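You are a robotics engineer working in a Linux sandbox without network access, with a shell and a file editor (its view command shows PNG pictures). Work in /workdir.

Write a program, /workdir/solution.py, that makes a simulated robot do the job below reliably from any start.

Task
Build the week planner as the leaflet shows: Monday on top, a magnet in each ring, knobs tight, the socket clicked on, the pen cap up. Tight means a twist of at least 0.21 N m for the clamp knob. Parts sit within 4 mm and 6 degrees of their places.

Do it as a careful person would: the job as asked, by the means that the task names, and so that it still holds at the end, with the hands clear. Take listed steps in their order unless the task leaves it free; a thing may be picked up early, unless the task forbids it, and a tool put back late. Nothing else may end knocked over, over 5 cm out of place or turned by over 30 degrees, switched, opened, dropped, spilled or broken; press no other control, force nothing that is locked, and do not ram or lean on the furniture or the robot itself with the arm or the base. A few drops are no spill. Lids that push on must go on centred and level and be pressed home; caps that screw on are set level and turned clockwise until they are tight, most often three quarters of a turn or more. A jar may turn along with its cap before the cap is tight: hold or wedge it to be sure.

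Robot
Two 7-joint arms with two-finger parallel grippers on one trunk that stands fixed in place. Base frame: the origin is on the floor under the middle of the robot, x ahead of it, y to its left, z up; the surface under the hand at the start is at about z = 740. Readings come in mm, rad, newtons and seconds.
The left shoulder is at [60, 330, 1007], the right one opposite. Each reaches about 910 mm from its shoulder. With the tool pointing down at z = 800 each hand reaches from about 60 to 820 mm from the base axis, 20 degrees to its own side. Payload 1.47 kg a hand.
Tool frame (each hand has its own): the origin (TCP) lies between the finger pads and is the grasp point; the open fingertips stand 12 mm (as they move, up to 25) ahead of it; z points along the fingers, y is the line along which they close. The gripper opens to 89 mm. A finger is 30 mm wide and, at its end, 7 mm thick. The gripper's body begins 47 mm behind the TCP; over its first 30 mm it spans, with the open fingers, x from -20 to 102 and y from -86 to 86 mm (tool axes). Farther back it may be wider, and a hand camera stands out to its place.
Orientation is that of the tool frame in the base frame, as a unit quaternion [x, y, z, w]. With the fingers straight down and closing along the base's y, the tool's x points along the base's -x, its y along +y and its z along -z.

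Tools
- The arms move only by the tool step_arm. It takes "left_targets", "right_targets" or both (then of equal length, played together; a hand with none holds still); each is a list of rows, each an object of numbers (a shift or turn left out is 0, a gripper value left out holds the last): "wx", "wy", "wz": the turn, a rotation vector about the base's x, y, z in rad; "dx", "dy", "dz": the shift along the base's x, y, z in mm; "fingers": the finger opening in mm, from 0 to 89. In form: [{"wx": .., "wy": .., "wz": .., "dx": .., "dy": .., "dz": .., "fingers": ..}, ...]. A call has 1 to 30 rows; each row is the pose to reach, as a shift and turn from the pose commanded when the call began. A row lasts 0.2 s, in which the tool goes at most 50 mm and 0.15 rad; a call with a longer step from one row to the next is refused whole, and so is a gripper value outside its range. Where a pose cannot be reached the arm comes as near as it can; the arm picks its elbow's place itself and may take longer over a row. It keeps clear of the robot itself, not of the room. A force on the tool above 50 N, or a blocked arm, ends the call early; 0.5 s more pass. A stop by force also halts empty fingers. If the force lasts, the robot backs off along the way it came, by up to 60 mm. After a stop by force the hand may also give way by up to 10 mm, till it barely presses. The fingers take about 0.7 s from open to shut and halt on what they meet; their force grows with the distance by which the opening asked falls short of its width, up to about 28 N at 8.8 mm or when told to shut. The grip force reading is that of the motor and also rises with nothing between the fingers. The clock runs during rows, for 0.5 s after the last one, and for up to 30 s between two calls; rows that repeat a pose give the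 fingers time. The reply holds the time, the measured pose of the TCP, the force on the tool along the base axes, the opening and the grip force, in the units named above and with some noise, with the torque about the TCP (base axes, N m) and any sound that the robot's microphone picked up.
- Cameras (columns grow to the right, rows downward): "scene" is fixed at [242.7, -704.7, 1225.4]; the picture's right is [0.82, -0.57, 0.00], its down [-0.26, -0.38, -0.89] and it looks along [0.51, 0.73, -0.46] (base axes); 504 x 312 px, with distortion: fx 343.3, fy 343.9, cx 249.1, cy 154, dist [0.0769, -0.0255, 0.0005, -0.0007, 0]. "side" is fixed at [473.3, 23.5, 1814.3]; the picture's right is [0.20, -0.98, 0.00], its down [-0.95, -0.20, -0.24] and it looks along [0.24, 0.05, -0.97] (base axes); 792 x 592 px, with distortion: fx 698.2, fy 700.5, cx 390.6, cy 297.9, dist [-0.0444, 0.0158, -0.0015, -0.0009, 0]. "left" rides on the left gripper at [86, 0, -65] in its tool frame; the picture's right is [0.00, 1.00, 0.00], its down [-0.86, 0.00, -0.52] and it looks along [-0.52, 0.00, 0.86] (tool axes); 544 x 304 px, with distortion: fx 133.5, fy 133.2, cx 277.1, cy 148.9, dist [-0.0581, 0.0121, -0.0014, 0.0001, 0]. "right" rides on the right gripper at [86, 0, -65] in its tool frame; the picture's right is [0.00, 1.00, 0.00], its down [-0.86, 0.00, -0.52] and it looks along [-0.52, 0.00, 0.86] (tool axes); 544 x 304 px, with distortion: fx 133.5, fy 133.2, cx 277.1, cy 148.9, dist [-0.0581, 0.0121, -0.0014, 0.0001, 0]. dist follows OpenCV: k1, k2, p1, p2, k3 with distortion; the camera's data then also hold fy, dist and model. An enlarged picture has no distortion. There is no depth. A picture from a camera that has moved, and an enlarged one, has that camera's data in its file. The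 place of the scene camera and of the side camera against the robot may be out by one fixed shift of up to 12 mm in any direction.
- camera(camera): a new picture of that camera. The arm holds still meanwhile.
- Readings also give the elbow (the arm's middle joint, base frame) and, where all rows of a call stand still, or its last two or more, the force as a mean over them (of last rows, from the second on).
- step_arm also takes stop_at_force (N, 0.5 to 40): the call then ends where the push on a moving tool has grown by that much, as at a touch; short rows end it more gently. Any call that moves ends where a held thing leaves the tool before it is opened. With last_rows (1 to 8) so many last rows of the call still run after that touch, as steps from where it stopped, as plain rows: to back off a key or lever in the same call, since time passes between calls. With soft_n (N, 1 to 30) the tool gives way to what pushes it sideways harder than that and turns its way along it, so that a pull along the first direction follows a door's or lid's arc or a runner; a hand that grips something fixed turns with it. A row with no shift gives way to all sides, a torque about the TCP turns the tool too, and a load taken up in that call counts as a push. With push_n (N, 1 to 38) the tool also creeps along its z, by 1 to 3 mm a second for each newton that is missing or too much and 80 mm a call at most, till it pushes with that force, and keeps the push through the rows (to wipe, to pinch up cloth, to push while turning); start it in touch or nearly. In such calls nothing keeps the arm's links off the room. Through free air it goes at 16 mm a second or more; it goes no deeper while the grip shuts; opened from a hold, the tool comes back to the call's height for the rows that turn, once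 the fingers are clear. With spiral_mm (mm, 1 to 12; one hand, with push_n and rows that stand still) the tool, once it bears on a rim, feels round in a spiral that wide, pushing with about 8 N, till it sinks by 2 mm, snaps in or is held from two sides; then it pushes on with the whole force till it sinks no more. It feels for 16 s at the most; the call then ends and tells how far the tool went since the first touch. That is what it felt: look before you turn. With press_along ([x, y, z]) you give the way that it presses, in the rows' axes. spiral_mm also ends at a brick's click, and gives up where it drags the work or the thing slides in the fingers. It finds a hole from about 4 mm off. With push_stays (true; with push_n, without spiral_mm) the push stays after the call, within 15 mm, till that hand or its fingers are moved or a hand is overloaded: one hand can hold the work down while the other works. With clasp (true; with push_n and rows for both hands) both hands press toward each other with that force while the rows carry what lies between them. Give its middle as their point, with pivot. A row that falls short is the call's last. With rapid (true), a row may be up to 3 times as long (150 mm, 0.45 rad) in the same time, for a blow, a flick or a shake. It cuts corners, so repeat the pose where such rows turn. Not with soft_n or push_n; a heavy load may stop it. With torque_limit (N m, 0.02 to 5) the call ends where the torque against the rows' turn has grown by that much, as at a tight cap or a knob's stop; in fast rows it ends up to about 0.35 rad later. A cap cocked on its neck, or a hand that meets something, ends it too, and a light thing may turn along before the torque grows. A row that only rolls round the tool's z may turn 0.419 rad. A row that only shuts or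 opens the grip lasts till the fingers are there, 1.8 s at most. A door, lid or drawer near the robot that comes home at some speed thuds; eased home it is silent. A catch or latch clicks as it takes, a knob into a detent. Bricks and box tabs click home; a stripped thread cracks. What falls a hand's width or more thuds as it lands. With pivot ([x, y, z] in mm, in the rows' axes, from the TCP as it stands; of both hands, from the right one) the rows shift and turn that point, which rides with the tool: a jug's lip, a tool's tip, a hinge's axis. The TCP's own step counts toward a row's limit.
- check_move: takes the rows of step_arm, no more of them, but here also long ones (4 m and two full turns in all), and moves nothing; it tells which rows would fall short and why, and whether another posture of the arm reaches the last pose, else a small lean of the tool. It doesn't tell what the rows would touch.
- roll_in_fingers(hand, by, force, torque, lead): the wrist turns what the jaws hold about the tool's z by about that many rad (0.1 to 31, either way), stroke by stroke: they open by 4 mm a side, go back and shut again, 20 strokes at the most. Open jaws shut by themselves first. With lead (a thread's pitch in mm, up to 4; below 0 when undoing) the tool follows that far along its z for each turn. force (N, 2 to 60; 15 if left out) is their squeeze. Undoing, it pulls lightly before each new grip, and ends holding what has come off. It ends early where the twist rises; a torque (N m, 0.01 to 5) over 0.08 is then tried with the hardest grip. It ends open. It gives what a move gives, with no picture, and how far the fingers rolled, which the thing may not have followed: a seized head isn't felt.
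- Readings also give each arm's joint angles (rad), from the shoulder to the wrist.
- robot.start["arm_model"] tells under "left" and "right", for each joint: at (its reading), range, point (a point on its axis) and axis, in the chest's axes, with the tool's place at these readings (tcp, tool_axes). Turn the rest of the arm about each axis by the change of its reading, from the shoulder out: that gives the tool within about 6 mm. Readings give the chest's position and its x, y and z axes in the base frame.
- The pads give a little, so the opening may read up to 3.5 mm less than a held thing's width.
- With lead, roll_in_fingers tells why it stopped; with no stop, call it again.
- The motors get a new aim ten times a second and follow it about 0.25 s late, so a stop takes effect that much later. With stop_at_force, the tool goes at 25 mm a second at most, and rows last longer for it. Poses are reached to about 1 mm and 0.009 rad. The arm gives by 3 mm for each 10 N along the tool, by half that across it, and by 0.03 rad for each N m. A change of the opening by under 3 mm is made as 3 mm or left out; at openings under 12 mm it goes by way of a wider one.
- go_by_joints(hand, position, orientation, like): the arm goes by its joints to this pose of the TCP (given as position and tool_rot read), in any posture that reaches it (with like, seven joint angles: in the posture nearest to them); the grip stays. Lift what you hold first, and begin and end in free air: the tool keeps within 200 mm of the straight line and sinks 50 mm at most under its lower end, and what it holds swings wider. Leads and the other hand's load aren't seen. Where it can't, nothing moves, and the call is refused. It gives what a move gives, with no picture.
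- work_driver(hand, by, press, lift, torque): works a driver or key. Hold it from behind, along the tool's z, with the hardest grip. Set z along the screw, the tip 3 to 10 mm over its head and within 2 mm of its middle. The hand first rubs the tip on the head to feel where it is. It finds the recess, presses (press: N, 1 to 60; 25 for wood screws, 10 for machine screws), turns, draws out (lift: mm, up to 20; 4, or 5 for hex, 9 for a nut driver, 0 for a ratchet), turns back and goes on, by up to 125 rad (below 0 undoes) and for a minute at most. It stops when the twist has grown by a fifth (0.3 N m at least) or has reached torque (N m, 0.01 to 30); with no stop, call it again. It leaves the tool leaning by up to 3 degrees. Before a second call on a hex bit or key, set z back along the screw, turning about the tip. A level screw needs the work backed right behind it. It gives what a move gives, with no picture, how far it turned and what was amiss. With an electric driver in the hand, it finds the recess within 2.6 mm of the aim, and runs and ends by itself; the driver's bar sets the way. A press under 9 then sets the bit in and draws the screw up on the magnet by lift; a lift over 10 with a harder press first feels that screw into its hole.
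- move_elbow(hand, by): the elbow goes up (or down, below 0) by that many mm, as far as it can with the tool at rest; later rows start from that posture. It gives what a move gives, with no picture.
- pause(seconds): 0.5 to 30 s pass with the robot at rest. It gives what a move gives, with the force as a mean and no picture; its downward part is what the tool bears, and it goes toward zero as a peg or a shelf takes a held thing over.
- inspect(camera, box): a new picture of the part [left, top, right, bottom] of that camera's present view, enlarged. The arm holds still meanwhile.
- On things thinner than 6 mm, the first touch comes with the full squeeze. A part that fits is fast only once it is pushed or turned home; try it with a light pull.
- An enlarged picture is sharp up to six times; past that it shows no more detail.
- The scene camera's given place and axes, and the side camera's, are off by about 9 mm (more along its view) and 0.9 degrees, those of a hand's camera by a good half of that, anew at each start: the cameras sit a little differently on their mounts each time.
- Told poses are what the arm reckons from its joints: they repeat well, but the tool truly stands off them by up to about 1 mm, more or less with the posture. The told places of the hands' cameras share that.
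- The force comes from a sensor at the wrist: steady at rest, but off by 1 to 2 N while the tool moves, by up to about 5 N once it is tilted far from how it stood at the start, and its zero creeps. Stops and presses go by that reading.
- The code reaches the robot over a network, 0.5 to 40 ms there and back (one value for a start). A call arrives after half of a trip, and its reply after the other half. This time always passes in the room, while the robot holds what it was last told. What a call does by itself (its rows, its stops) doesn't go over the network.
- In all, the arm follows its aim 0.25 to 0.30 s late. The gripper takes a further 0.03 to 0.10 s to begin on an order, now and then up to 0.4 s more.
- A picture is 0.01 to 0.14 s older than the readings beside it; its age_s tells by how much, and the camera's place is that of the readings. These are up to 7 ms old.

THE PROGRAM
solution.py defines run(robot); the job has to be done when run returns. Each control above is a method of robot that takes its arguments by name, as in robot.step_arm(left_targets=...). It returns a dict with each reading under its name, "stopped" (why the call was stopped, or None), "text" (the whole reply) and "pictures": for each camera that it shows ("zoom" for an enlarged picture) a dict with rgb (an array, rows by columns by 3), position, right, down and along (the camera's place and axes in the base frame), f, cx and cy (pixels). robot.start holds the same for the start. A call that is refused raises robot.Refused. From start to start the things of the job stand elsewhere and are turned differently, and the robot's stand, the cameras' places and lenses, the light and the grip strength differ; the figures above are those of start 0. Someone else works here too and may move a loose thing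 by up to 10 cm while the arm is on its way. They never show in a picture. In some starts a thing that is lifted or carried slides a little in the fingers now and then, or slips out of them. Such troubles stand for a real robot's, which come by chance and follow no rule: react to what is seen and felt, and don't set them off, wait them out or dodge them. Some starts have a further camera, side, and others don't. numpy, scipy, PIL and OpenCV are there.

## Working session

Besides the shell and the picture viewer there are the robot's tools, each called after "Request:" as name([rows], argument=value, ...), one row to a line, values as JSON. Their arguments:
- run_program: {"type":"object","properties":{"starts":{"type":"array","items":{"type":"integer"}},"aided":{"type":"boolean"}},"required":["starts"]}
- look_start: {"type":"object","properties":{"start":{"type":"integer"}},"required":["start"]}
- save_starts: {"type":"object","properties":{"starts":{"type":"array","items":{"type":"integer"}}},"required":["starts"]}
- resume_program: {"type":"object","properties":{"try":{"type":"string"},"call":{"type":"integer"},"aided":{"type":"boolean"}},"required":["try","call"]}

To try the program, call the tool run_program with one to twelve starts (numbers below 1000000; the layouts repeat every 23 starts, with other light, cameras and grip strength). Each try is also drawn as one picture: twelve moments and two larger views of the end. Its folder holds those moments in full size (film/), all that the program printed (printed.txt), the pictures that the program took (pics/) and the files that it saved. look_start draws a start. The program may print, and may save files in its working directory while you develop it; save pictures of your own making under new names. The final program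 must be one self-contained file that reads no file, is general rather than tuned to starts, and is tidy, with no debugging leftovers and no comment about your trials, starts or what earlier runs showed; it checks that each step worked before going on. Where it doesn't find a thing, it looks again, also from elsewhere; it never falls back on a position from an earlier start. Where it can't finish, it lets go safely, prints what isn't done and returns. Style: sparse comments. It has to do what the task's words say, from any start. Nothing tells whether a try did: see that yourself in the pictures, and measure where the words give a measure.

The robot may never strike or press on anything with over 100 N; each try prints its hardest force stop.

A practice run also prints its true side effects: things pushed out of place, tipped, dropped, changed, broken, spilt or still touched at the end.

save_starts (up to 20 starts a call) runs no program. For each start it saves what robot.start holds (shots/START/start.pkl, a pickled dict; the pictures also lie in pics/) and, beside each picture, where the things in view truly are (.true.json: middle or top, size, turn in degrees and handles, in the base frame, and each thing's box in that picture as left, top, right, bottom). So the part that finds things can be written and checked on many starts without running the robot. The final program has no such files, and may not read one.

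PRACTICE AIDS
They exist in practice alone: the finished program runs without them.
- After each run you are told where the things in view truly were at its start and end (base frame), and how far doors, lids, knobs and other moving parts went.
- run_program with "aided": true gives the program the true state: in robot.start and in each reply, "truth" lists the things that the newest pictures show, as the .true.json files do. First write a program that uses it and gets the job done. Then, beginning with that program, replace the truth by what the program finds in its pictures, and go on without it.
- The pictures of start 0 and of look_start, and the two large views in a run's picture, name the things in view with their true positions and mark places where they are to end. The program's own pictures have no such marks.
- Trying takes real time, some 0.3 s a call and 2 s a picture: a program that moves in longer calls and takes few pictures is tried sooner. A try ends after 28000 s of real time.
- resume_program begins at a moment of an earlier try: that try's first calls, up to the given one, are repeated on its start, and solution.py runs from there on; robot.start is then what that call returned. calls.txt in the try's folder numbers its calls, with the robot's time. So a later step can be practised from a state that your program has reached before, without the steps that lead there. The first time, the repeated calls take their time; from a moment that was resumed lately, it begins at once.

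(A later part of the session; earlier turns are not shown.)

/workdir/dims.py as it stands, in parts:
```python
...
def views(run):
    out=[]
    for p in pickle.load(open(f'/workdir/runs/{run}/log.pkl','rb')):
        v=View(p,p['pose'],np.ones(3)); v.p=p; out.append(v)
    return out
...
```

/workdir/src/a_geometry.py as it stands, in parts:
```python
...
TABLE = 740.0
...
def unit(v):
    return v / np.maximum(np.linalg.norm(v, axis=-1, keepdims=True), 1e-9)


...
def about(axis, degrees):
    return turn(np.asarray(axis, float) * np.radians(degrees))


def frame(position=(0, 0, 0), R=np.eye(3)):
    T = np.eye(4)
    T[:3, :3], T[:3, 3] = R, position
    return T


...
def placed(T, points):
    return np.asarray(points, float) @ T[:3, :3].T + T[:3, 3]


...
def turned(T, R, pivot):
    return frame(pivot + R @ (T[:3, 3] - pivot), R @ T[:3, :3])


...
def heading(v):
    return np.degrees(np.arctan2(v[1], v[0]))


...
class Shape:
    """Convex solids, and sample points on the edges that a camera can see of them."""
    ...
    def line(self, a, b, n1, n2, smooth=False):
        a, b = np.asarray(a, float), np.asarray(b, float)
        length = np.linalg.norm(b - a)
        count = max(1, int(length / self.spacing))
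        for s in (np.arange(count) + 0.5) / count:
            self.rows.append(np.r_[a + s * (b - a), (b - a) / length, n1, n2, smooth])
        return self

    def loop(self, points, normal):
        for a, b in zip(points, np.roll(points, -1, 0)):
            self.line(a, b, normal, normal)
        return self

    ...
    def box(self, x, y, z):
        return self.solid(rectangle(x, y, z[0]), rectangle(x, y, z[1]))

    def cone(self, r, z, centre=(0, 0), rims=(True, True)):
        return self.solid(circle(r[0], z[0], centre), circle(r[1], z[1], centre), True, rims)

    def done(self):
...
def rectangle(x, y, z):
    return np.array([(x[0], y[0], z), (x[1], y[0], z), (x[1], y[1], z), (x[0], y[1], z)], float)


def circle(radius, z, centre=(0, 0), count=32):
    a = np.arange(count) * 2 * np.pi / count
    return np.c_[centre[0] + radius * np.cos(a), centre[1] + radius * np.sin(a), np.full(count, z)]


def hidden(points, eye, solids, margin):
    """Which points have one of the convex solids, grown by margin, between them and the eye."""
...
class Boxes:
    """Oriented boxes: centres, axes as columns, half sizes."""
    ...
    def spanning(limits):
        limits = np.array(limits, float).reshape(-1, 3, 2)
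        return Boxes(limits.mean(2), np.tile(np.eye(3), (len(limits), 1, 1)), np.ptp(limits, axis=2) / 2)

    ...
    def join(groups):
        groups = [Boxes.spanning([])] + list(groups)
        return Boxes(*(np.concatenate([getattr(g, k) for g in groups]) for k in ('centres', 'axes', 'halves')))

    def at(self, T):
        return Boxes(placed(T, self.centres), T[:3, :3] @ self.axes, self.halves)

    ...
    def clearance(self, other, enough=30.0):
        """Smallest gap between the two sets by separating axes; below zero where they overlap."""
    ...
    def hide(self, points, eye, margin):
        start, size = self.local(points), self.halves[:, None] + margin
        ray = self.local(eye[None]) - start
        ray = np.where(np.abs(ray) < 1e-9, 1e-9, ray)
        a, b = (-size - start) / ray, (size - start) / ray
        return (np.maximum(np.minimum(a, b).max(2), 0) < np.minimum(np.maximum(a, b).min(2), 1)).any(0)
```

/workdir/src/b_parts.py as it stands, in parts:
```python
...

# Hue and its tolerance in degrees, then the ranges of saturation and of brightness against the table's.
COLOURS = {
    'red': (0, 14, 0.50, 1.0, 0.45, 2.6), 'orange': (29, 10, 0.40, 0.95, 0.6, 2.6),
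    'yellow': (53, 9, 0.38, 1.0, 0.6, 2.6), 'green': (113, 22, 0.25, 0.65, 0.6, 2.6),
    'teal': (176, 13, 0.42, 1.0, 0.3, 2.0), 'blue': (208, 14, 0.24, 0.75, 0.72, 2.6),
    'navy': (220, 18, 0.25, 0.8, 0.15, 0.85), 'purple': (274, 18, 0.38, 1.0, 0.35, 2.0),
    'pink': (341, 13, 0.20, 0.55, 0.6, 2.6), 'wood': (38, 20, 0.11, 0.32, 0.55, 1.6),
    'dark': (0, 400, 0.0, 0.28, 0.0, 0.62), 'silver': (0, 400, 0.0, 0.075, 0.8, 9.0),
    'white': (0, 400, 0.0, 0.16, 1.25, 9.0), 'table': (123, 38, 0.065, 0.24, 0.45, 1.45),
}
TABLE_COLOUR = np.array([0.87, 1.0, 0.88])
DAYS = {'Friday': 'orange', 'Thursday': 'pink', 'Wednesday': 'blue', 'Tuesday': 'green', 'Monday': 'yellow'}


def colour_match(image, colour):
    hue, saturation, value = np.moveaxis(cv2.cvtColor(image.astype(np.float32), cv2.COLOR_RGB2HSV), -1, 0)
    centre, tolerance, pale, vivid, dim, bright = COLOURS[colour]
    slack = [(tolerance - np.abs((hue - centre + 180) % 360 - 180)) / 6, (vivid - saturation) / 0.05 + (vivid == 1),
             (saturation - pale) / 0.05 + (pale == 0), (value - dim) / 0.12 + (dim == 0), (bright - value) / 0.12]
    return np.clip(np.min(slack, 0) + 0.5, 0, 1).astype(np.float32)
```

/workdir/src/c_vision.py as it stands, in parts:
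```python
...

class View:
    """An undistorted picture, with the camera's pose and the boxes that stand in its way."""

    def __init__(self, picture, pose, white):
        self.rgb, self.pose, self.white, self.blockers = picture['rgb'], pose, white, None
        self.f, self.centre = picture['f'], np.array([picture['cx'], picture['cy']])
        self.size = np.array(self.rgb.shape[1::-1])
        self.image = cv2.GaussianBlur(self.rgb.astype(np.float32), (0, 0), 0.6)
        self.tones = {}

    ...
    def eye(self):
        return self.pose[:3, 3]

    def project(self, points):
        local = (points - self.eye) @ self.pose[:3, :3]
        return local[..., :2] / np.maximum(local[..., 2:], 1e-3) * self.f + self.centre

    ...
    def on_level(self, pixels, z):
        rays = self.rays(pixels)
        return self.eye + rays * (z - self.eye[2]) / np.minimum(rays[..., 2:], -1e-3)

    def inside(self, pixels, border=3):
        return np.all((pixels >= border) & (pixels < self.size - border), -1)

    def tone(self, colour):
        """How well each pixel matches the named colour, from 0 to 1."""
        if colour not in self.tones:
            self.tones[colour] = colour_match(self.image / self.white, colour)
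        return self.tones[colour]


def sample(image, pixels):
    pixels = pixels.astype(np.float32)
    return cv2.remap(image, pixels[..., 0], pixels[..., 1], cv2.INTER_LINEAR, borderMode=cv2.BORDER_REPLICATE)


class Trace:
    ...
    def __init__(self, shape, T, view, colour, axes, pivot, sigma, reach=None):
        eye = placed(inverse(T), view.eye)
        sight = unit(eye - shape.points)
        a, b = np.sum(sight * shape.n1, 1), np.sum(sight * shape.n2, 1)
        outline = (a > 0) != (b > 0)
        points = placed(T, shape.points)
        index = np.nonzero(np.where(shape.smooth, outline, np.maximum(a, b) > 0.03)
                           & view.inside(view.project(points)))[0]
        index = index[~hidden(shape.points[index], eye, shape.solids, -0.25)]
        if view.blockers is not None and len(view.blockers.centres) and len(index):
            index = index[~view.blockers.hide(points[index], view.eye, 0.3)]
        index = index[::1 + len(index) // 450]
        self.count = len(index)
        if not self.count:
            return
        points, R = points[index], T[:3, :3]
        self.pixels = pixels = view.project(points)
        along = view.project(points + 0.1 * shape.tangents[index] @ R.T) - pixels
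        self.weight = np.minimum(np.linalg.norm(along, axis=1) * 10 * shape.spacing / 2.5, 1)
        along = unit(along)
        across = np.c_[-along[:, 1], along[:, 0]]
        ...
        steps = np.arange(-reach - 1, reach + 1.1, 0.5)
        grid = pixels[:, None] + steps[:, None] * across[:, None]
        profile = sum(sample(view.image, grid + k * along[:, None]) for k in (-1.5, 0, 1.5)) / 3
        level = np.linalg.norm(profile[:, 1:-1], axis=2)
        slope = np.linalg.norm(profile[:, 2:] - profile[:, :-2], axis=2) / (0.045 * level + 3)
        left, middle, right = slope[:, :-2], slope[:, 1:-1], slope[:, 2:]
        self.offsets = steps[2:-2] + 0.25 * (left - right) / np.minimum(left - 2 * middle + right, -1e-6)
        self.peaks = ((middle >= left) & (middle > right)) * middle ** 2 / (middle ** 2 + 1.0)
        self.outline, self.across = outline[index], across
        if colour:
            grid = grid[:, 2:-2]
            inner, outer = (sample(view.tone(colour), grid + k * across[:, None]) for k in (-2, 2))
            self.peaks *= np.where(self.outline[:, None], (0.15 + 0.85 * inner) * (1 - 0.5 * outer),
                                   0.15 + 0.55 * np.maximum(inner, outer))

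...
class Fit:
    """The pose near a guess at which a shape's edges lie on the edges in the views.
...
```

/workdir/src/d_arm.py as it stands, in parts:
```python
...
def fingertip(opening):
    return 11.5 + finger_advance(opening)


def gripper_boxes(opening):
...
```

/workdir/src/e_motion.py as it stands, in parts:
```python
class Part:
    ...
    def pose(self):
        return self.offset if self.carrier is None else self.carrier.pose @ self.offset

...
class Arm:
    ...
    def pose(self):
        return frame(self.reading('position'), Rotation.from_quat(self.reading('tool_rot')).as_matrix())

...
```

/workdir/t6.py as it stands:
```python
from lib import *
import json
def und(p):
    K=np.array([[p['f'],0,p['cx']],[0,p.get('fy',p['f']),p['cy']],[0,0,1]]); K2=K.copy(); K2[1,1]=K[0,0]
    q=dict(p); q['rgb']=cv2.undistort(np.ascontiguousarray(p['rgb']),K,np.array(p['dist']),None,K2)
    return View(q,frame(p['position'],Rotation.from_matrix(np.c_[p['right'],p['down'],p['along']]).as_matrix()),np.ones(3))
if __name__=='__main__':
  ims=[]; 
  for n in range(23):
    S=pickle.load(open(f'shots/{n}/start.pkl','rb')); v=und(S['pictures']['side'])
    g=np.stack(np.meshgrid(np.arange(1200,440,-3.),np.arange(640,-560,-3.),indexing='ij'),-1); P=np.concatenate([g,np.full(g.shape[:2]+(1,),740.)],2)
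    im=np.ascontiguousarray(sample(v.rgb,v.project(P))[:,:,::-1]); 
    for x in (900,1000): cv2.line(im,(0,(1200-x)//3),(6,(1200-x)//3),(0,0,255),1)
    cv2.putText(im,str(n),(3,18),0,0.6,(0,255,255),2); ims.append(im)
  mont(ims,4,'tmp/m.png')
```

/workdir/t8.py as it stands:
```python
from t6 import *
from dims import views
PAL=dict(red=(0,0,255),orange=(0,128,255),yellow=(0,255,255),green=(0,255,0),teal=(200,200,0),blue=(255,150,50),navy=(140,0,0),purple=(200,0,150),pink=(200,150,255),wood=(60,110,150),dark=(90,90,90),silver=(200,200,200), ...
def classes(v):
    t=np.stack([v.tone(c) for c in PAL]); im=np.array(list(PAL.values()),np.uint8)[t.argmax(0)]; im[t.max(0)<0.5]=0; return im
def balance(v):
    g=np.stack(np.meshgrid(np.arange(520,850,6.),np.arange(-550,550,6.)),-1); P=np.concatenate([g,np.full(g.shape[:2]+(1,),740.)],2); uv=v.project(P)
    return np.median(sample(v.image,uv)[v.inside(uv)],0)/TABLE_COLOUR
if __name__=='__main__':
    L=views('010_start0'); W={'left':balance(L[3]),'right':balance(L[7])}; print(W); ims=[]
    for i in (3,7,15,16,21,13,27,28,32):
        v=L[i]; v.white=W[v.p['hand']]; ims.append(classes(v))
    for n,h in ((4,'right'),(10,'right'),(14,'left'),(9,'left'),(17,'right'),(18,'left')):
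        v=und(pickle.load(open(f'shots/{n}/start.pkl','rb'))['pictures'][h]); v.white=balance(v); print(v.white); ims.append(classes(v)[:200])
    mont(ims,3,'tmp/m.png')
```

View /workdir/tmp/m.png

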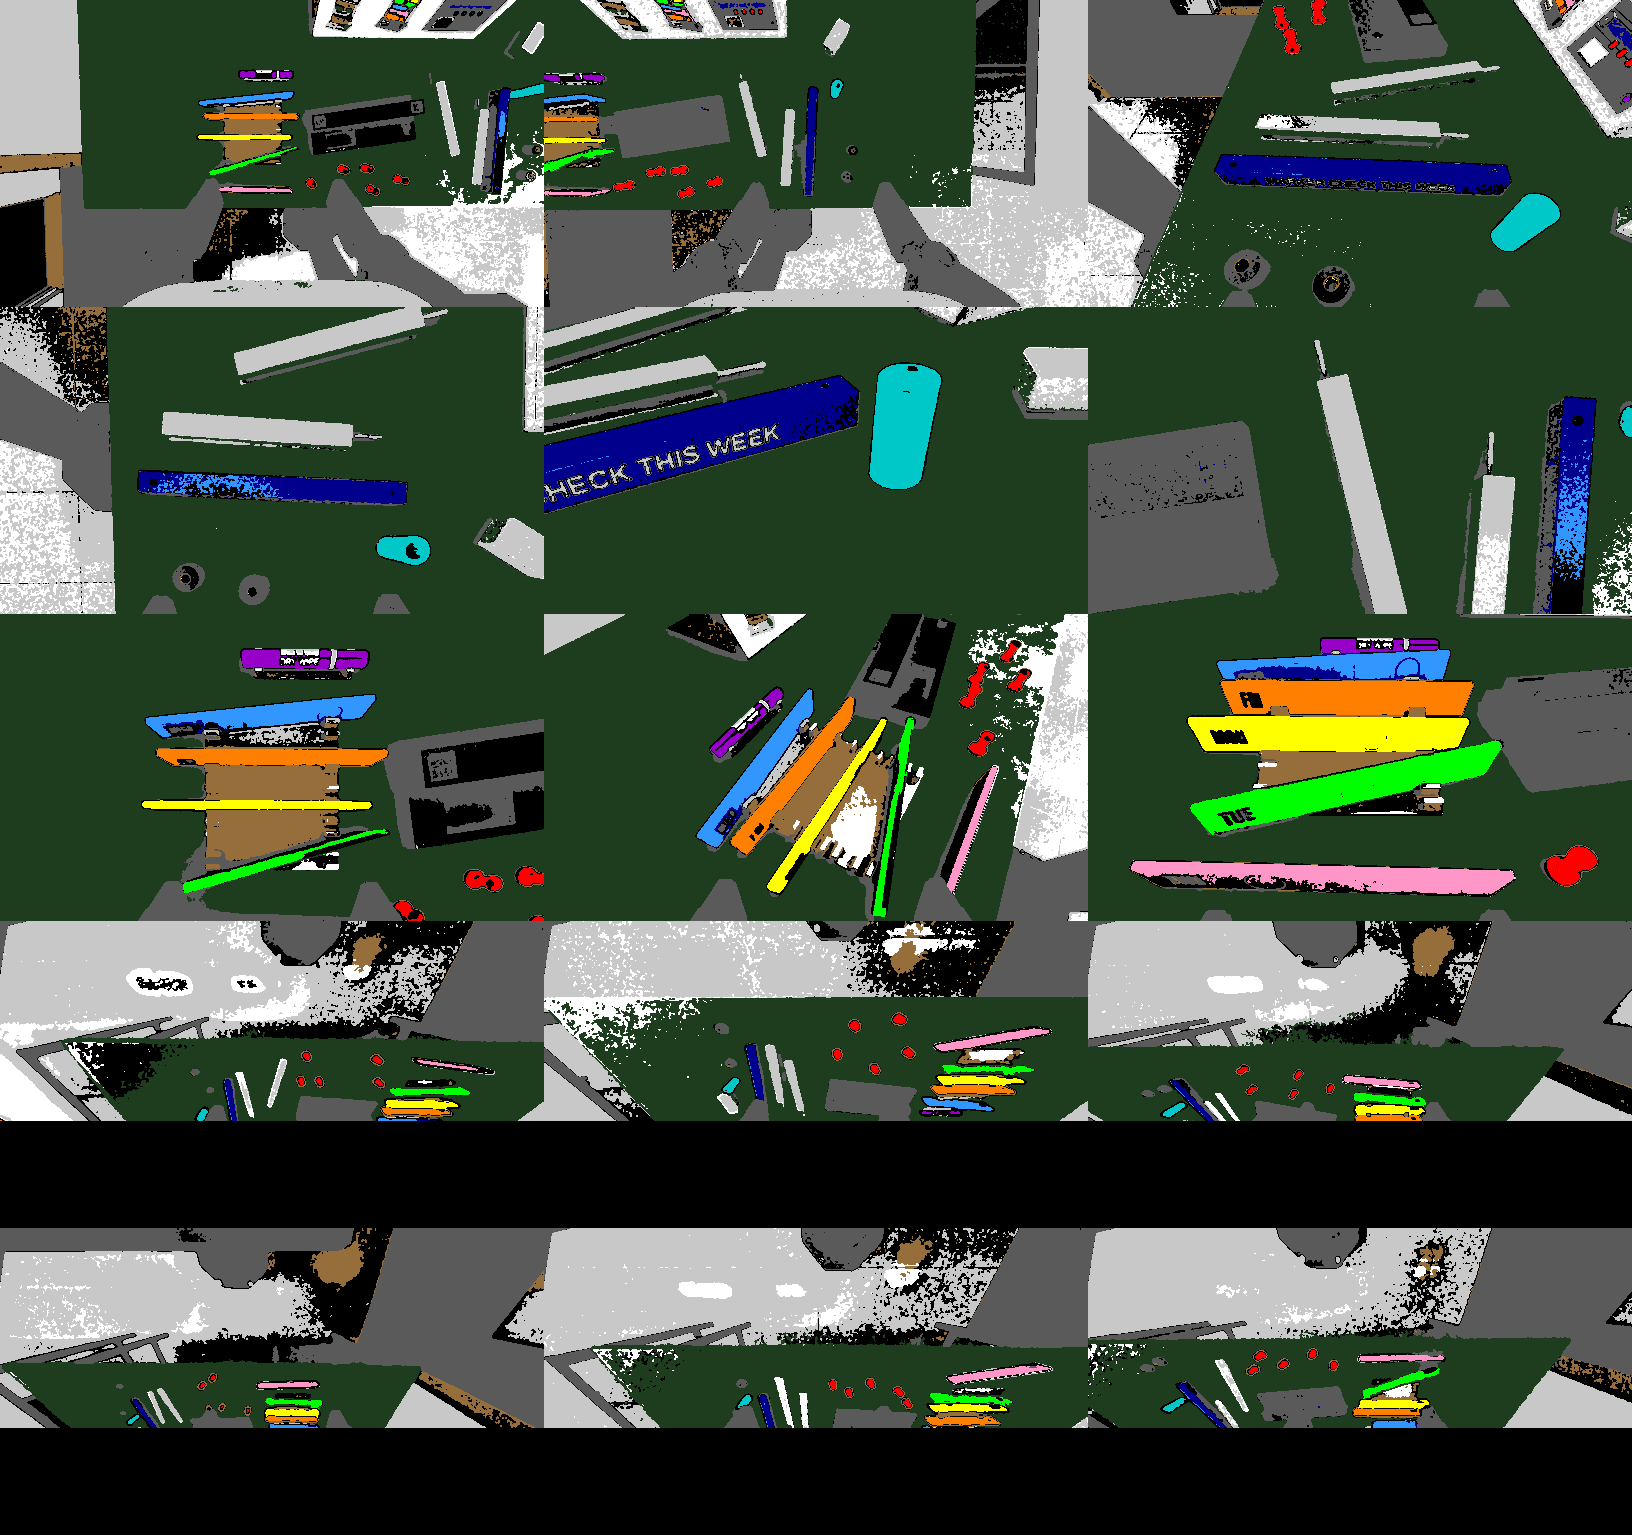

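```bash
cd /workdir && git init -q 2>/dev/null; printf 'runs\nshots\ntmp\npics\nstart0\n__pycache__\n' > .gitignore; mv src/d_arm.py src/b_arm.py; mv src/b_parts.py src/d_kit.py
python3 - <<'EOF'
p='/workdir/src/c_vision.py'; s=open(p).read()
s=s.replace('''class View:
''','''# Hue and its tolerance in degrees, then the ranges of saturation and of brightness against the table's.
COLOURS = {
    'red': (0, 14, 0.50, 2, 0.45, 3), 'orange': (29, 10, 0.38, 2, 0.6, 3), 'yellow': (53, 9, 0.36, 2, 0.6, 3),
    'green': (113, 22, 0.235, 0.65, 0.7, 3), 'teal': (176, 13, 0.40, 2, 0.3, 3), 'blue': (208, 14, 0.22, 0.75, 0.8, 3),
    'navy': (220, 20, 0.19, 0.8, 0.12, 1.1), 'purple': (274, 18, 0.35, 2, 0.35, 3), 'pink': (341, 14, 0.18, 0.55, 0.6, 3),
    'wood': (38, 24, 0.08, 0.32, 0.5, 1.8), 'table': (123, 38, 0.05, 0.26, 0.3, 1.9),
    'dark': (None, 0, -1, 0.3, -1, 0.92), 'light': (None, 0, -1, 0.15, 0.8, 9),
}
TABLE_COLOUR = np.array([0.87, 1.0, 0.88])


def colour_match(image, colour):
    image = image.astype(np.float32)
    hue, saturation, value = np.moveaxis(cv2.cvtColor(image, cv2.COLOR_RGB2HSV), -1, 0)
    centre, tolerance, pale, vivid, dim, bright = COLOURS[colour]
    if centre is None:
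        slack = (0.022 + 0.016 * value - image[..., 1] + np.maximum(image[..., 0], image[..., 2])) / 0.025
    else:
        slack = (tolerance - np.abs((hue - centre + 180) % 360 - 180)) / 6
    slack = np.min([slack, (vivid - saturation) / 0.05, (saturation - pale) / 0.05,
                    (value - dim) / 0.12, (bright - value) / 0.12], 0)
    return np.clip(slack + 0.5, 0, 1).astype(np.float32)


class View:
''')
s=s.replace('''    def tone(self, colour):
        """How''','''    def sees(self, points):
        seen = self.inside(self.project(points))
        return seen if self.blockers is None else seen & ~self.blockers.hide(points, self.eye, 0.3)

    def values(self, image, points):
        return sample(image, self.project(points)[None])[0]

    def tone(self, colour):
        """How''')
s=s.replace('''        index = np.nonzero(np.where(shape.smooth, outline, np.maximum(a, b) > 0.03)
                           & view.inside(view.project(points)))[0]
        index = index[~hidden(shape.points[index], eye, shape.solids, -0.25)]
        if view.blockers is not None and len(view.blockers.centres) and len(index):
            index = index[~view.blockers.hide(points[index], view.eye, 0.3)]
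        index = index[::1 + len(index) // 450]
''','''        index = np.nonzero(np.where(shape.smooth, outline, np.maximum(a, b) > 0.03))[0]
        index = index[view.sees(points[index])]
        index = index[~hidden(shape.points[index], eye, shape.solids, -0.25)]
        index = index[::1 + len(index) // 600]
''')
s=s.replace("        self.outline, self.across = outline[index], across\n","        self.across = across\n").replace("self.outline[:, None]","outline[index, None]")
open(p,'w').write(s)
EOF
cat > src/d_kit.py <<'EOF'


# ---------------------------------------------------------------- the kit

DAYS = {'Friday': 'orange', 'Thursday': 'pink', 'Wednesday': 'blue', 'Tuesday': 'green', 'Monday': 'yellow'}
RIDGE_Y, RIDGE_TOP, PLATE_TOP, HOLE_X, STUD_X = 20.0, 40.0, 16.0, 115.0, 119.5
POST_BODY, POST_LENGTH, STRIP_HEIGHT = 187.0, 221.0, 30.0
POCKET, SOCKET_STUD = (-59.6, -30.7), (112.0, -35.0)


class Hold:
    """A way to pinch a part: the tool's pose in the part's frame, and the width between the pads."""

    def __init__(self, tool, width, cost):
        self.tool, self.width, self.cost = tool, width, cost


class Kind:
    """What a sort of part looks like, how it can lie on the table and how it can be held."""

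    def __init__(self, shape, colour, ups, round_=False, rolls=2, symmetry=1):
        self.shape, self.colour, self.round = shape.done(), colour, round_
        self.holds, self.marks, self.ups = [], [], [unit(np.array(up, float)) for up in ups]
        long = Z if round_ else np.eye(3)[np.argmax(shape.high - shape.low)]
        across = X if long[2] else Z
        self.lookalikes = [turned(np.eye(4), about(across, flip) @ about(long, roll), shape.middle)
                           for roll in np.arange(0, 360, 360 / rolls) for flip in (0, 180)]
        self.spins = [frame(R=about(Z, angle)) for angle in np.arange(0, 360, 360 / (12 if round_ else symmetry))]
        cloud = np.random.default_rng(0).uniform(shape.low, shape.high, (300, 3))
        self.inner = cloud[np.any([(cloud @ n.T < d - 1).all(1) for n, d in shape.solids], 0)][:80]

    def pinch(self, axis, width, points, toward, spread, depths, cost=0.0):
        """Adds holds that close along the axis, the fingers pointing within spread degrees of toward."""
        opened = gripper_boxes(min(width + 7, 89))
        for angle, sign, (k, depth) in itertools.product(range(-spread, min(spread + 1, 180), 15), (1, -1),
                                                         enumerate(depths)):
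            z = about(axis, angle) @ toward
            R = np.c_[np.cross(sign * axis, z), sign * axis, z]
            for point in np.array(points, float):
                tool = frame(point + z * (depth - fingertip(width)), R)
                if opened.at(tool).clearance(self.shape.boxes) > 0.4:
                    askew = abs((angle + 45) % 90 - 45) / 90
                    lever = np.linalg.norm(point - self.shape.middle) / 70
                    self.holds.append(Hold(tool, width, cost + 0.5 * k + askew + lever ** 2))
        return self

    def mark(self, x, y, z, normal, look, expected=1.0):
        """Adds a patch that shows a colour, or print, and so tells lookalike poses apart."""
        points = np.random.default_rng(0).uniform(*np.transpose([x, y, z]), (60, 3))
        self.marks.append((points, normal, look, expected))
        return self

    def resting(self, up, x=0.0, y=0.0, yaw=0.0):
        """The pose on the table with this side up and, at yaw 0, the longest side along x."""
        along = np.eye(3)[np.argmax((self.shape.high - self.shape.low) * (np.abs(up) < 0.5))]
        side = unit(np.cross(up, Z if self.round and abs(up[2]) < 0.5 else along))
        R = about(Z, yaw) @ np.array([np.cross(side, up), side, up])
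        middle = R @ self.shape.middle
        return frame((x - middle[0], y - middle[1], TABLE - np.min(self.shape.corners @ up)), R)

    def mismatch(self, T, views):
        """How badly the marks in sight agree with this pose, and how many of them are in sight."""
        errors = []
        for (points, normal, look, expected), view in itertools.product(self.marks, views):
            points = placed(T, points)
            facing = normal is None or unit(view.eye - points[0]) @ T[:3, :3] @ normal > 0.25
            seen = view.sees(points)
            if facing and seen.mean() > 0.7:
                if look == 'print':
                    light = view.values(view.image, points[seen]).sum(1)
                    value = np.clip((light.std() / (light.mean() + 20) - 0.04) / 0.08, 0, 1)
                else:
                    value = view.values(view.tone(look), points[seen]).mean()
                errors.append(abs(value - expected))
        return np.mean(errors) if errors else 0.3, len(errors)

    def fill(self, T, views):
        """The share of the part's outline that has its colour."""
        points = placed(T, self.inner)
        tones = np.concatenate([view.values(view.tone(self.colour), points)[view.sees(points)] for view in views])
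        return tones.mean() if len(tones) > 5 else 0.0


def base_kind():
    shape = Shape(3).box((-135, 135), (-60, 1), (1.9, 15)).box((-135, 135), (39, 60), (1.9, 15))
    shape.box((-135, 135), (1, 39), (1.9, 39.2)).cone((7, 7), (15, 23.4), SOCKET_STUD, (False, True))
    for x in (-HOLE_X, HOLE_X):
        shape.loop(rectangle((x - 11.2, x + 11.2), (RIDGE_Y - 11.2, RIDGE_Y + 11.2), 38.2), Z)
    shape.loop(rectangle((POCKET[0] - 36.6, POCKET[0] + 36.6), (POCKET[1] - 17.6, POCKET[1] + 17.6), 15), Z)
    kind = Kind(shape, 'dark', [Z], rolls=1)
    kind.lookalikes = [np.eye(4), frame(R=about(Z, 180))]
    shape.corners[shape.corners[:, 2] < 2, 2] = 0
    return kind.pinch(Y, 38, [(0, RIDGE_Y, 28)], -Z, 30, (7, 3, -1))


def post_kind():
    shape = Shape().box((-10.9, 10.9), (-10.9, 10.9), (0, POST_BODY))
    shape.cone((3.7, 3.7), (POST_BODY, POST_LENGTH - 0.4), (HOLE_X - STUD_X, 0), (False, True))
    for y in (-3.7, 3.7):
        shape.line((10.9, y, 0), (10.9, y, POST_BODY), X, X)
        for z, normal in ((0, -Z), (POST_BODY, Z)):
            shape.line((10.9, y, z), (2.5, y, z), normal, normal)
    kind = Kind(shape, 'light', [Y], rolls=4).mark((-5.5, -3.5), (-1, 1), (192, 217), None, 'table', 0)
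    for axis in (X, Y):
        kind.pinch(axis, 22, [(0, 0, z) for z in (85, 110, 135)], np.cross(axis, Z), 180, (7, 2))
        kind.pinch(axis, 22, [(0, 0, 170)], -Z, 30, (6,))
    return kind


def strip_kind(colour):
    kind = Kind(Shape(3).box((-111.6, 111.6), (-3, 3), (0.3, 29.6)), colour, [Z, Y])
    for x, normal in itertools.product((-1, 1), (-Y, Y)):
        kind.mark(sorted((97 * x, 78 * x)), 3 * normal[[1, 1]], (9, 21), normal, 'print', x < 0 and normal[1] < 0)
    kind.pinch(Y, 6, [(x, 0, 24) for x in range(-90, 91, 15)], -Z, 30, (8, 3))
    for face in (Y, -Y):
        kind.pinch(Z, 30, [(x, 0, 15) for x in (-100, -85, -60, -35, 35, 60, 85, 100)], face, 15, (1.4, -2.5), 1.0)
    return kind


def rail_kind():
    shape = Shape(3).box((-135, 135), (-10.9, 10.9), (0.3, 19.6))
    for x, (z, normal) in itertools.product((-STUD_X, STUD_X), ((0.3, -Z), (19.6, Z))):
        shape.loop(circle(6.1, z, (x, 0), 16), normal)
    kind = Kind(shape, 'navy', [Z], rolls=4, symmetry=2)
    for side in (-1, 1):
        kind.mark((-70, 70), (11 * side,) * 2, (6, 14), side * Y, 'print')
        kind.mark((-70, 70), (-4, 4), (10 + 10 * side,) * 2, side * Z, 'print', 0)
    points = [(x, 0, 10) for x in (-60, -30, 0, 30, 60)]
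    return kind.pinch(Y, 22, points, -Z, 45, (6, 1, -4)).pinch(Z, 20, points, Y, 180, (7,), 1.5)


def knob_kind():
    shape = Shape(1.5).cone((15, 15), (0.3, 12.6)).loop(circle(5.25, 12.6), Z).loop(circle(5.25, 0.3), -Z)
    return Kind(shape, 'dark', [Z, X], True, 1).pinch(Y, 30, [(0, 0, 6.5)], -Z, 180, (3.5, -2, -6))


def magnet_kind():
    shape = Shape(1.5).cone((11, 11), (0, 3.4))
    for radii, heights in (((11, 6.9), (3.4, 6)), ((6.9, 6.9), (6, 16.7)), ((6.9, 8), (16.7, 18.6))):
        shape.cone(radii, heights, rims=(False, False))
    shape.cone((8, 8), (18.6, 22.6), rims=(False, True))
    return Kind(shape, 'red', [Z, (1, 0, 0.16)], True, 1).pinch(Y, 16, [(0, 0, 20)], -Z, 105, (11, 7, 4))


def eraser_kind():
    shape = Shape().box((-35, 35), (-16.7, 16.7), (0.3, 4)).box((-35, 35), (-16.7, 16.7), (4, 25.5))
    kind = Kind(shape, 'light', [Z, Y], symmetry=2).mark((-25, 25), (-10, 10), (26, 26), Z, 'light')
    kind.mark((-25, 25), (-10, 10), (0, 0), -Z, 'light', 0)
    for side in (-1, 1):
        kind.mark((-25, 25), (17 * side,) * 2, (0.5, 3), side * Y, 'light', 0)
    kind.pinch(X, 70, [(0, 0, 17)], -Z, 180, (8, 3, -3))
    return kind.pinch(Y, 33, [(0, 0, 15)], -Z, 180, (9, 3, -3)).pinch(Z, 26, [(0, 0, 13)], Y, 180, (9, 3))


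def socket_kind():
    shape = Shape(1.5).cone((12.9, 12.9), (0.2, 47.8)).loop(circle(8.7, 47.8), Z)
    return Kind(shape, 'teal', [Z, X], True, 1).pinch(Y, 26, [(0, 0, 34)], -Z, 180, (10, 5))


def pen_kind():
    shape = Shape()
    for heights, rims in (((0.5, 94), (True, True)), ((94, 100), (False, True)), ((100, 133.3), (False, True))):
        shape.cone((7.75, 7.75), heights, rims=rims)
    kind = Kind(shape, 'purple', [X], True, 1).mark((-1, 1), (-1, 1), (112, 122), None, 'purple')
    return kind.pinch(Y, 16, [(0, 0, z) for z in (68, 82, 112)], -Z, 180, (6, 2))
EOF
cat > src/f_survey.py <<'EOF'


# ---------------------------------------------------------------- finding things

class Map:
    """Views laid out as seen from straight above."""
    CELL = 2.0
    XS, YS = np.arange(420, 1160, CELL), np.arange(-720, 720, CELL)

    def __init__(self, views):
        self.views, self.masks = views, []
        for view in views:
            pixels = np.stack(np.meshgrid(*(np.arange(2, size, 4) for size in view.size)), -1)
            clear = view.sees(view.on_level(pixels.reshape(-1, 2), TABLE + 45)).reshape(pixels.shape[:2])
            self.masks.append(cv2.resize(clear.astype(np.float32), tuple(view.size.tolist())))

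    def tone(self, colour, z=TABLE):
        points = np.stack(np.broadcast_arrays(self.XS[:, None], self.YS, z), -1)
        total, weights = 0, 1e-9
        for view, mask in zip(self.views, self.masks):
            pixels, sight = view.project(points), view.eye - points
            weight = sample(mask, pixels) * view.inside(pixels) * view.f ** 2 * (sight[..., 2] / np.sum(sight ** 2, 2)) ** 4
            weight = weight * 1e6
            total, weights = total + weight * sample(view.tone(colour), pixels), weights + weight
        return (total / weights).astype(np.float32)

    def where(self, cells):
        """From columns and rows to x and y."""
        return np.asarray(cells, float)[..., ::-1] * self.CELL + [self.XS[0], self.YS[0]]

    def outlines(self, mask, bridge, trim):
        mask = cv2.morphologyEx(mask.astype(np.uint8), cv2.MORPH_CLOSE, np.ones((bridge, bridge)))
        cv2.drawContours(mask, cv2.findContours(mask, cv2.RETR_EXTERNAL, cv2.CHAIN_APPROX_SIMPLE)[0], -1, 1, -1)
        mask = cv2.morphologyEx(mask, cv2.MORPH_OPEN, np.ones((trim, trim)))
        found = cv2.findContours(mask, cv2.RETR_EXTERNAL, cv2.CHAIN_APPROX_SIMPLE)[0]
        return sorted((self.where(c[:, 0]).astype(np.float32) for c in found), key=cv2.contourArea, reverse=True)

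    def table_edge(self):
        band = self.tone('table')[:, np.abs(self.YS) < 450] > 0.5
        return float(np.median(self.XS[band.argmax(0)][band.any(0)]))

    def leaflet(self):
        """The boxes that the leaflet, leaning back from its front edge, stands in."""
        for outline in self.outlines((self.tone('light') > 0.5) & (self.XS[:, None] > 760), 3, 23)[:1]:
            corners = cv2.approxPolyDP(cv2.convexHull(outline), 8, True)[:, 0]
            a, b = min(zip(corners, np.roll(corners, 1, 0)), key=lambda e: e[0][0] + e[1][0] - abs(e[0][1] - e[1][1]))
            half = np.linalg.norm(a - b) / 2 + 25
            T = frame((*(a + b) / 2, TABLE), about(Z, heading((a - b) * np.sign(a[1] - b[1])) - 90))
            return Boxes.spanning([[(0.3 * z - 6, 300), (-half, half), (z, z + 80)] for z in range(0, 320, 80)]).at(T)
        return None

    def stands(self, edge):
        """Boxes round the low wooden stands that parts are laid out on."""
        boxes = []
        for outline in self.outlines((self.tone('wood', TABLE + 4) > 0.5) & (self.XS[:, None] > edge + 10), 15, 7):
            (x, y), (length, width), yaw = cv2.minAreaRect(outline)
            limits = [(-length / 2 - 3, length / 2 + 3), (-width / 2 - 3, width / 2 + 3), (0, 17)]
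            boxes.append(Boxes.spanning(limits).at(frame((x, y, TABLE), about(Z, yaw))))
        return Boxes.join(boxes)

    def guesses(self, kind, up, allowed, count):
        """Poses at which a part that lies with this side up would cover a patch of its colour."""
        corners = placed(kind.resting(up), kind.shape.corners)
        length, width = np.ptp(corners[:, :2], axis=0) / 2
        top = corners[:, 2].max() if width < 40 else TABLE + PLATE_TOP
        tone = self.tone(kind.colour, top) * allowed
        column, row, columns, rows = cv2.boundingRect(cv2.medianBlur((tone > 0.4).astype(np.uint8), 3))
        if not rows:
            return []
        tone, disc = tone[row:row + rows, column:column + columns], kind.round and abs(up[2]) > 0.5
        steps = np.arange(-(np.hypot(length, width) + 8) // self.CELL, 0) * self.CELL
        x, y = np.meshgrid(*[np.r_[steps, 0, -steps[::-1]]] * 2, indexing='ij')
        best, yaws = np.zeros_like(tone), np.zeros_like(tone)
        for yaw in [0] if disc else np.arange(-90, 90, np.clip(25 * width / length, 2.5, 10) if width < 40 else 4):
            u, v, _ = about(Z, -yaw) @ np.stack([x, y, 0 * x], 1).astype(float) if False else np.tensordot(about(Z, -yaw), [x, y, 0 * x], 1)
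            outside = np.hypot(x, y) - width if disc else np.maximum(np.abs(u) - length, np.abs(v) - width)
            inner, rim = outside < 0, (outside > 1.5) & (outside < 7)
            kernel = (inner / inner.sum() - 0.7 * rim / rim.sum()).astype(np.float32)
            match = cv2.filter2D(tone, -1, kernel, borderType=cv2.BORDER_CONSTANT)
            yaws[match > best], best = yaw, np.maximum(best, match)
        found = []
        while len(found) < count and best.max() > 0.22:
            i, j = np.unravel_index(best.argmax(), best.shape)
            found.append(kind.resting(up, *self.where((j + column, i + row)), yaws[i, j]))
            cv2.ellipse(best, (int(j), int(i)), (int(width / 2 + 4), int(length / 2)), -float(yaws[i, j]), 0, 360, 0, -1)
        return found


class Sighting:
    """A part's pose as fitted to the views, and how well they bear it out."""

    def __init__(self, kind, guess, views, sigma, axes=np.eye(3), pivot=None):
        self.kind, self.views = kind, views
        self.fit = Fit([(kind.shape, view) for view in views], guess, sigma, kind.colour, axes, pivot)
        self.pose = self.fit.pose
        self.quality = self.fit.score * min(1.0, 0.25 + 1.25 * kind.fill(self.pose, views))
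        self.mismatch, self.marks = kind.mismatch(self.pose, views)

    def best_lookalike(self, sigma, bias=0.04):
        """Tries the part turned over and round; the present pose stays unless another is clearly better."""
        others = [Sighting(self.kind, self.pose @ flip, self.views, sigma) for flip in self.kind.lookalikes[1:]]
        return max([self] + others, key=lambda s: s.quality - 0.6 * s.mismatch + bias * (s is self))
EOF
python3 - <<'EOF'
p='/workdir/src/f_survey.py'; s=open(p).read()
s=s.replace("about(Z, -yaw) @ np.stack([x, y, 0 * x], 1).astype(float) if False else ","")
open(p,'w').write(s)
EOF
cat > t9.py <<'EOF'
from t8 import *
t=time.time()
K=dict(base=base_kind(),post=post_kind(),rail=rail_kind(),knob=knob_kind(),magnet=magnet_kind(),eraser=eraser_kind(),socket=socket_kind(),pen=pen_kind(),**{c:strip_kind(c) for c in DAYS.values()})
print(time.time()-t,{k:len(v.holds) for k,v in K.items()})
L=views('010_start0'); V=[L[3],L[7]]
for v in V: v.white=balance(v); v.blockers=gripper_boxes(89).at(v.p['tool'])
t=time.time(); M=Map(V); e=M.table_edge(); lf=M.leaflet(); st=M.stands(e); print(e,lf.centres[0],lf.halves[0],st.centres,st.halves,time.time()-t)
allowed=(M.XS[:,None]>e)&(M.XS[:,None]<900+0*M.YS)|(M.XS[:,None]>e)&(M.YS<-280)&(M.YS>-600)
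for n,k in K.items():
    for up in k.ups:
        t=time.time(); G=M.guesses(k,up,allowed,7 if n=='magnet' else 3); t1=time.time()-t
        for g in G:
            s=Sighting(k,g,V,(5,5,2,0,0,3)); s2=s.best_lookalike((3,3,1,0,0,1)) if s.quality>0.4 else s
            print(n,up,placed(g,k.shape.middle).round(),placed(s2.pose,k.shape.middle).round(1),'q %.2f sc %.2f mm %.2f'%(s2.quality,s2.fit.score,s2.mismatch),s2.marks,s2.pose[:3,0].round(1),s2.pose[:3,2].round(1),'%.1f %.1f'%(t1,time.time()-t))
EOF
python3 t9.py
```

```text
0.48440122604370117 {'base': 26, 'post': 357, 'rail': 302, 'knob': 144, 'magnet': 90, 'eraser': 340, 'socket': 96, 'pen': 238, 'orange': 452, 'pink': 452, 'blue': 452, 'green': 452, 'yellow': 452}
numpy/_core/fromnumeric.py:3860: RuntimeWarning: Mean of empty slice.
  return _methods._mean(a, axis=axis, dtype=dtype,
numpy/_core/_methods.py:144: RuntimeWarning: invalid value encountered in scalar divide
  ret = ret.dtype.type(ret / rcount)
Traceback (most recent call last):
  File "/workdir/t9.py", line 7, in <module>
    t=time.time(); M=Map(V); e=M.table_edge(); lf=M.leaflet(); st=M.stands(e); print(e,lf.centres[0],lf.halves[0],st.centres,st.halves,time.time()-t)
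                                                                                       ^^^^^^^^^^
AttributeError: 'NoneType' object has no attribute 'centres'
```

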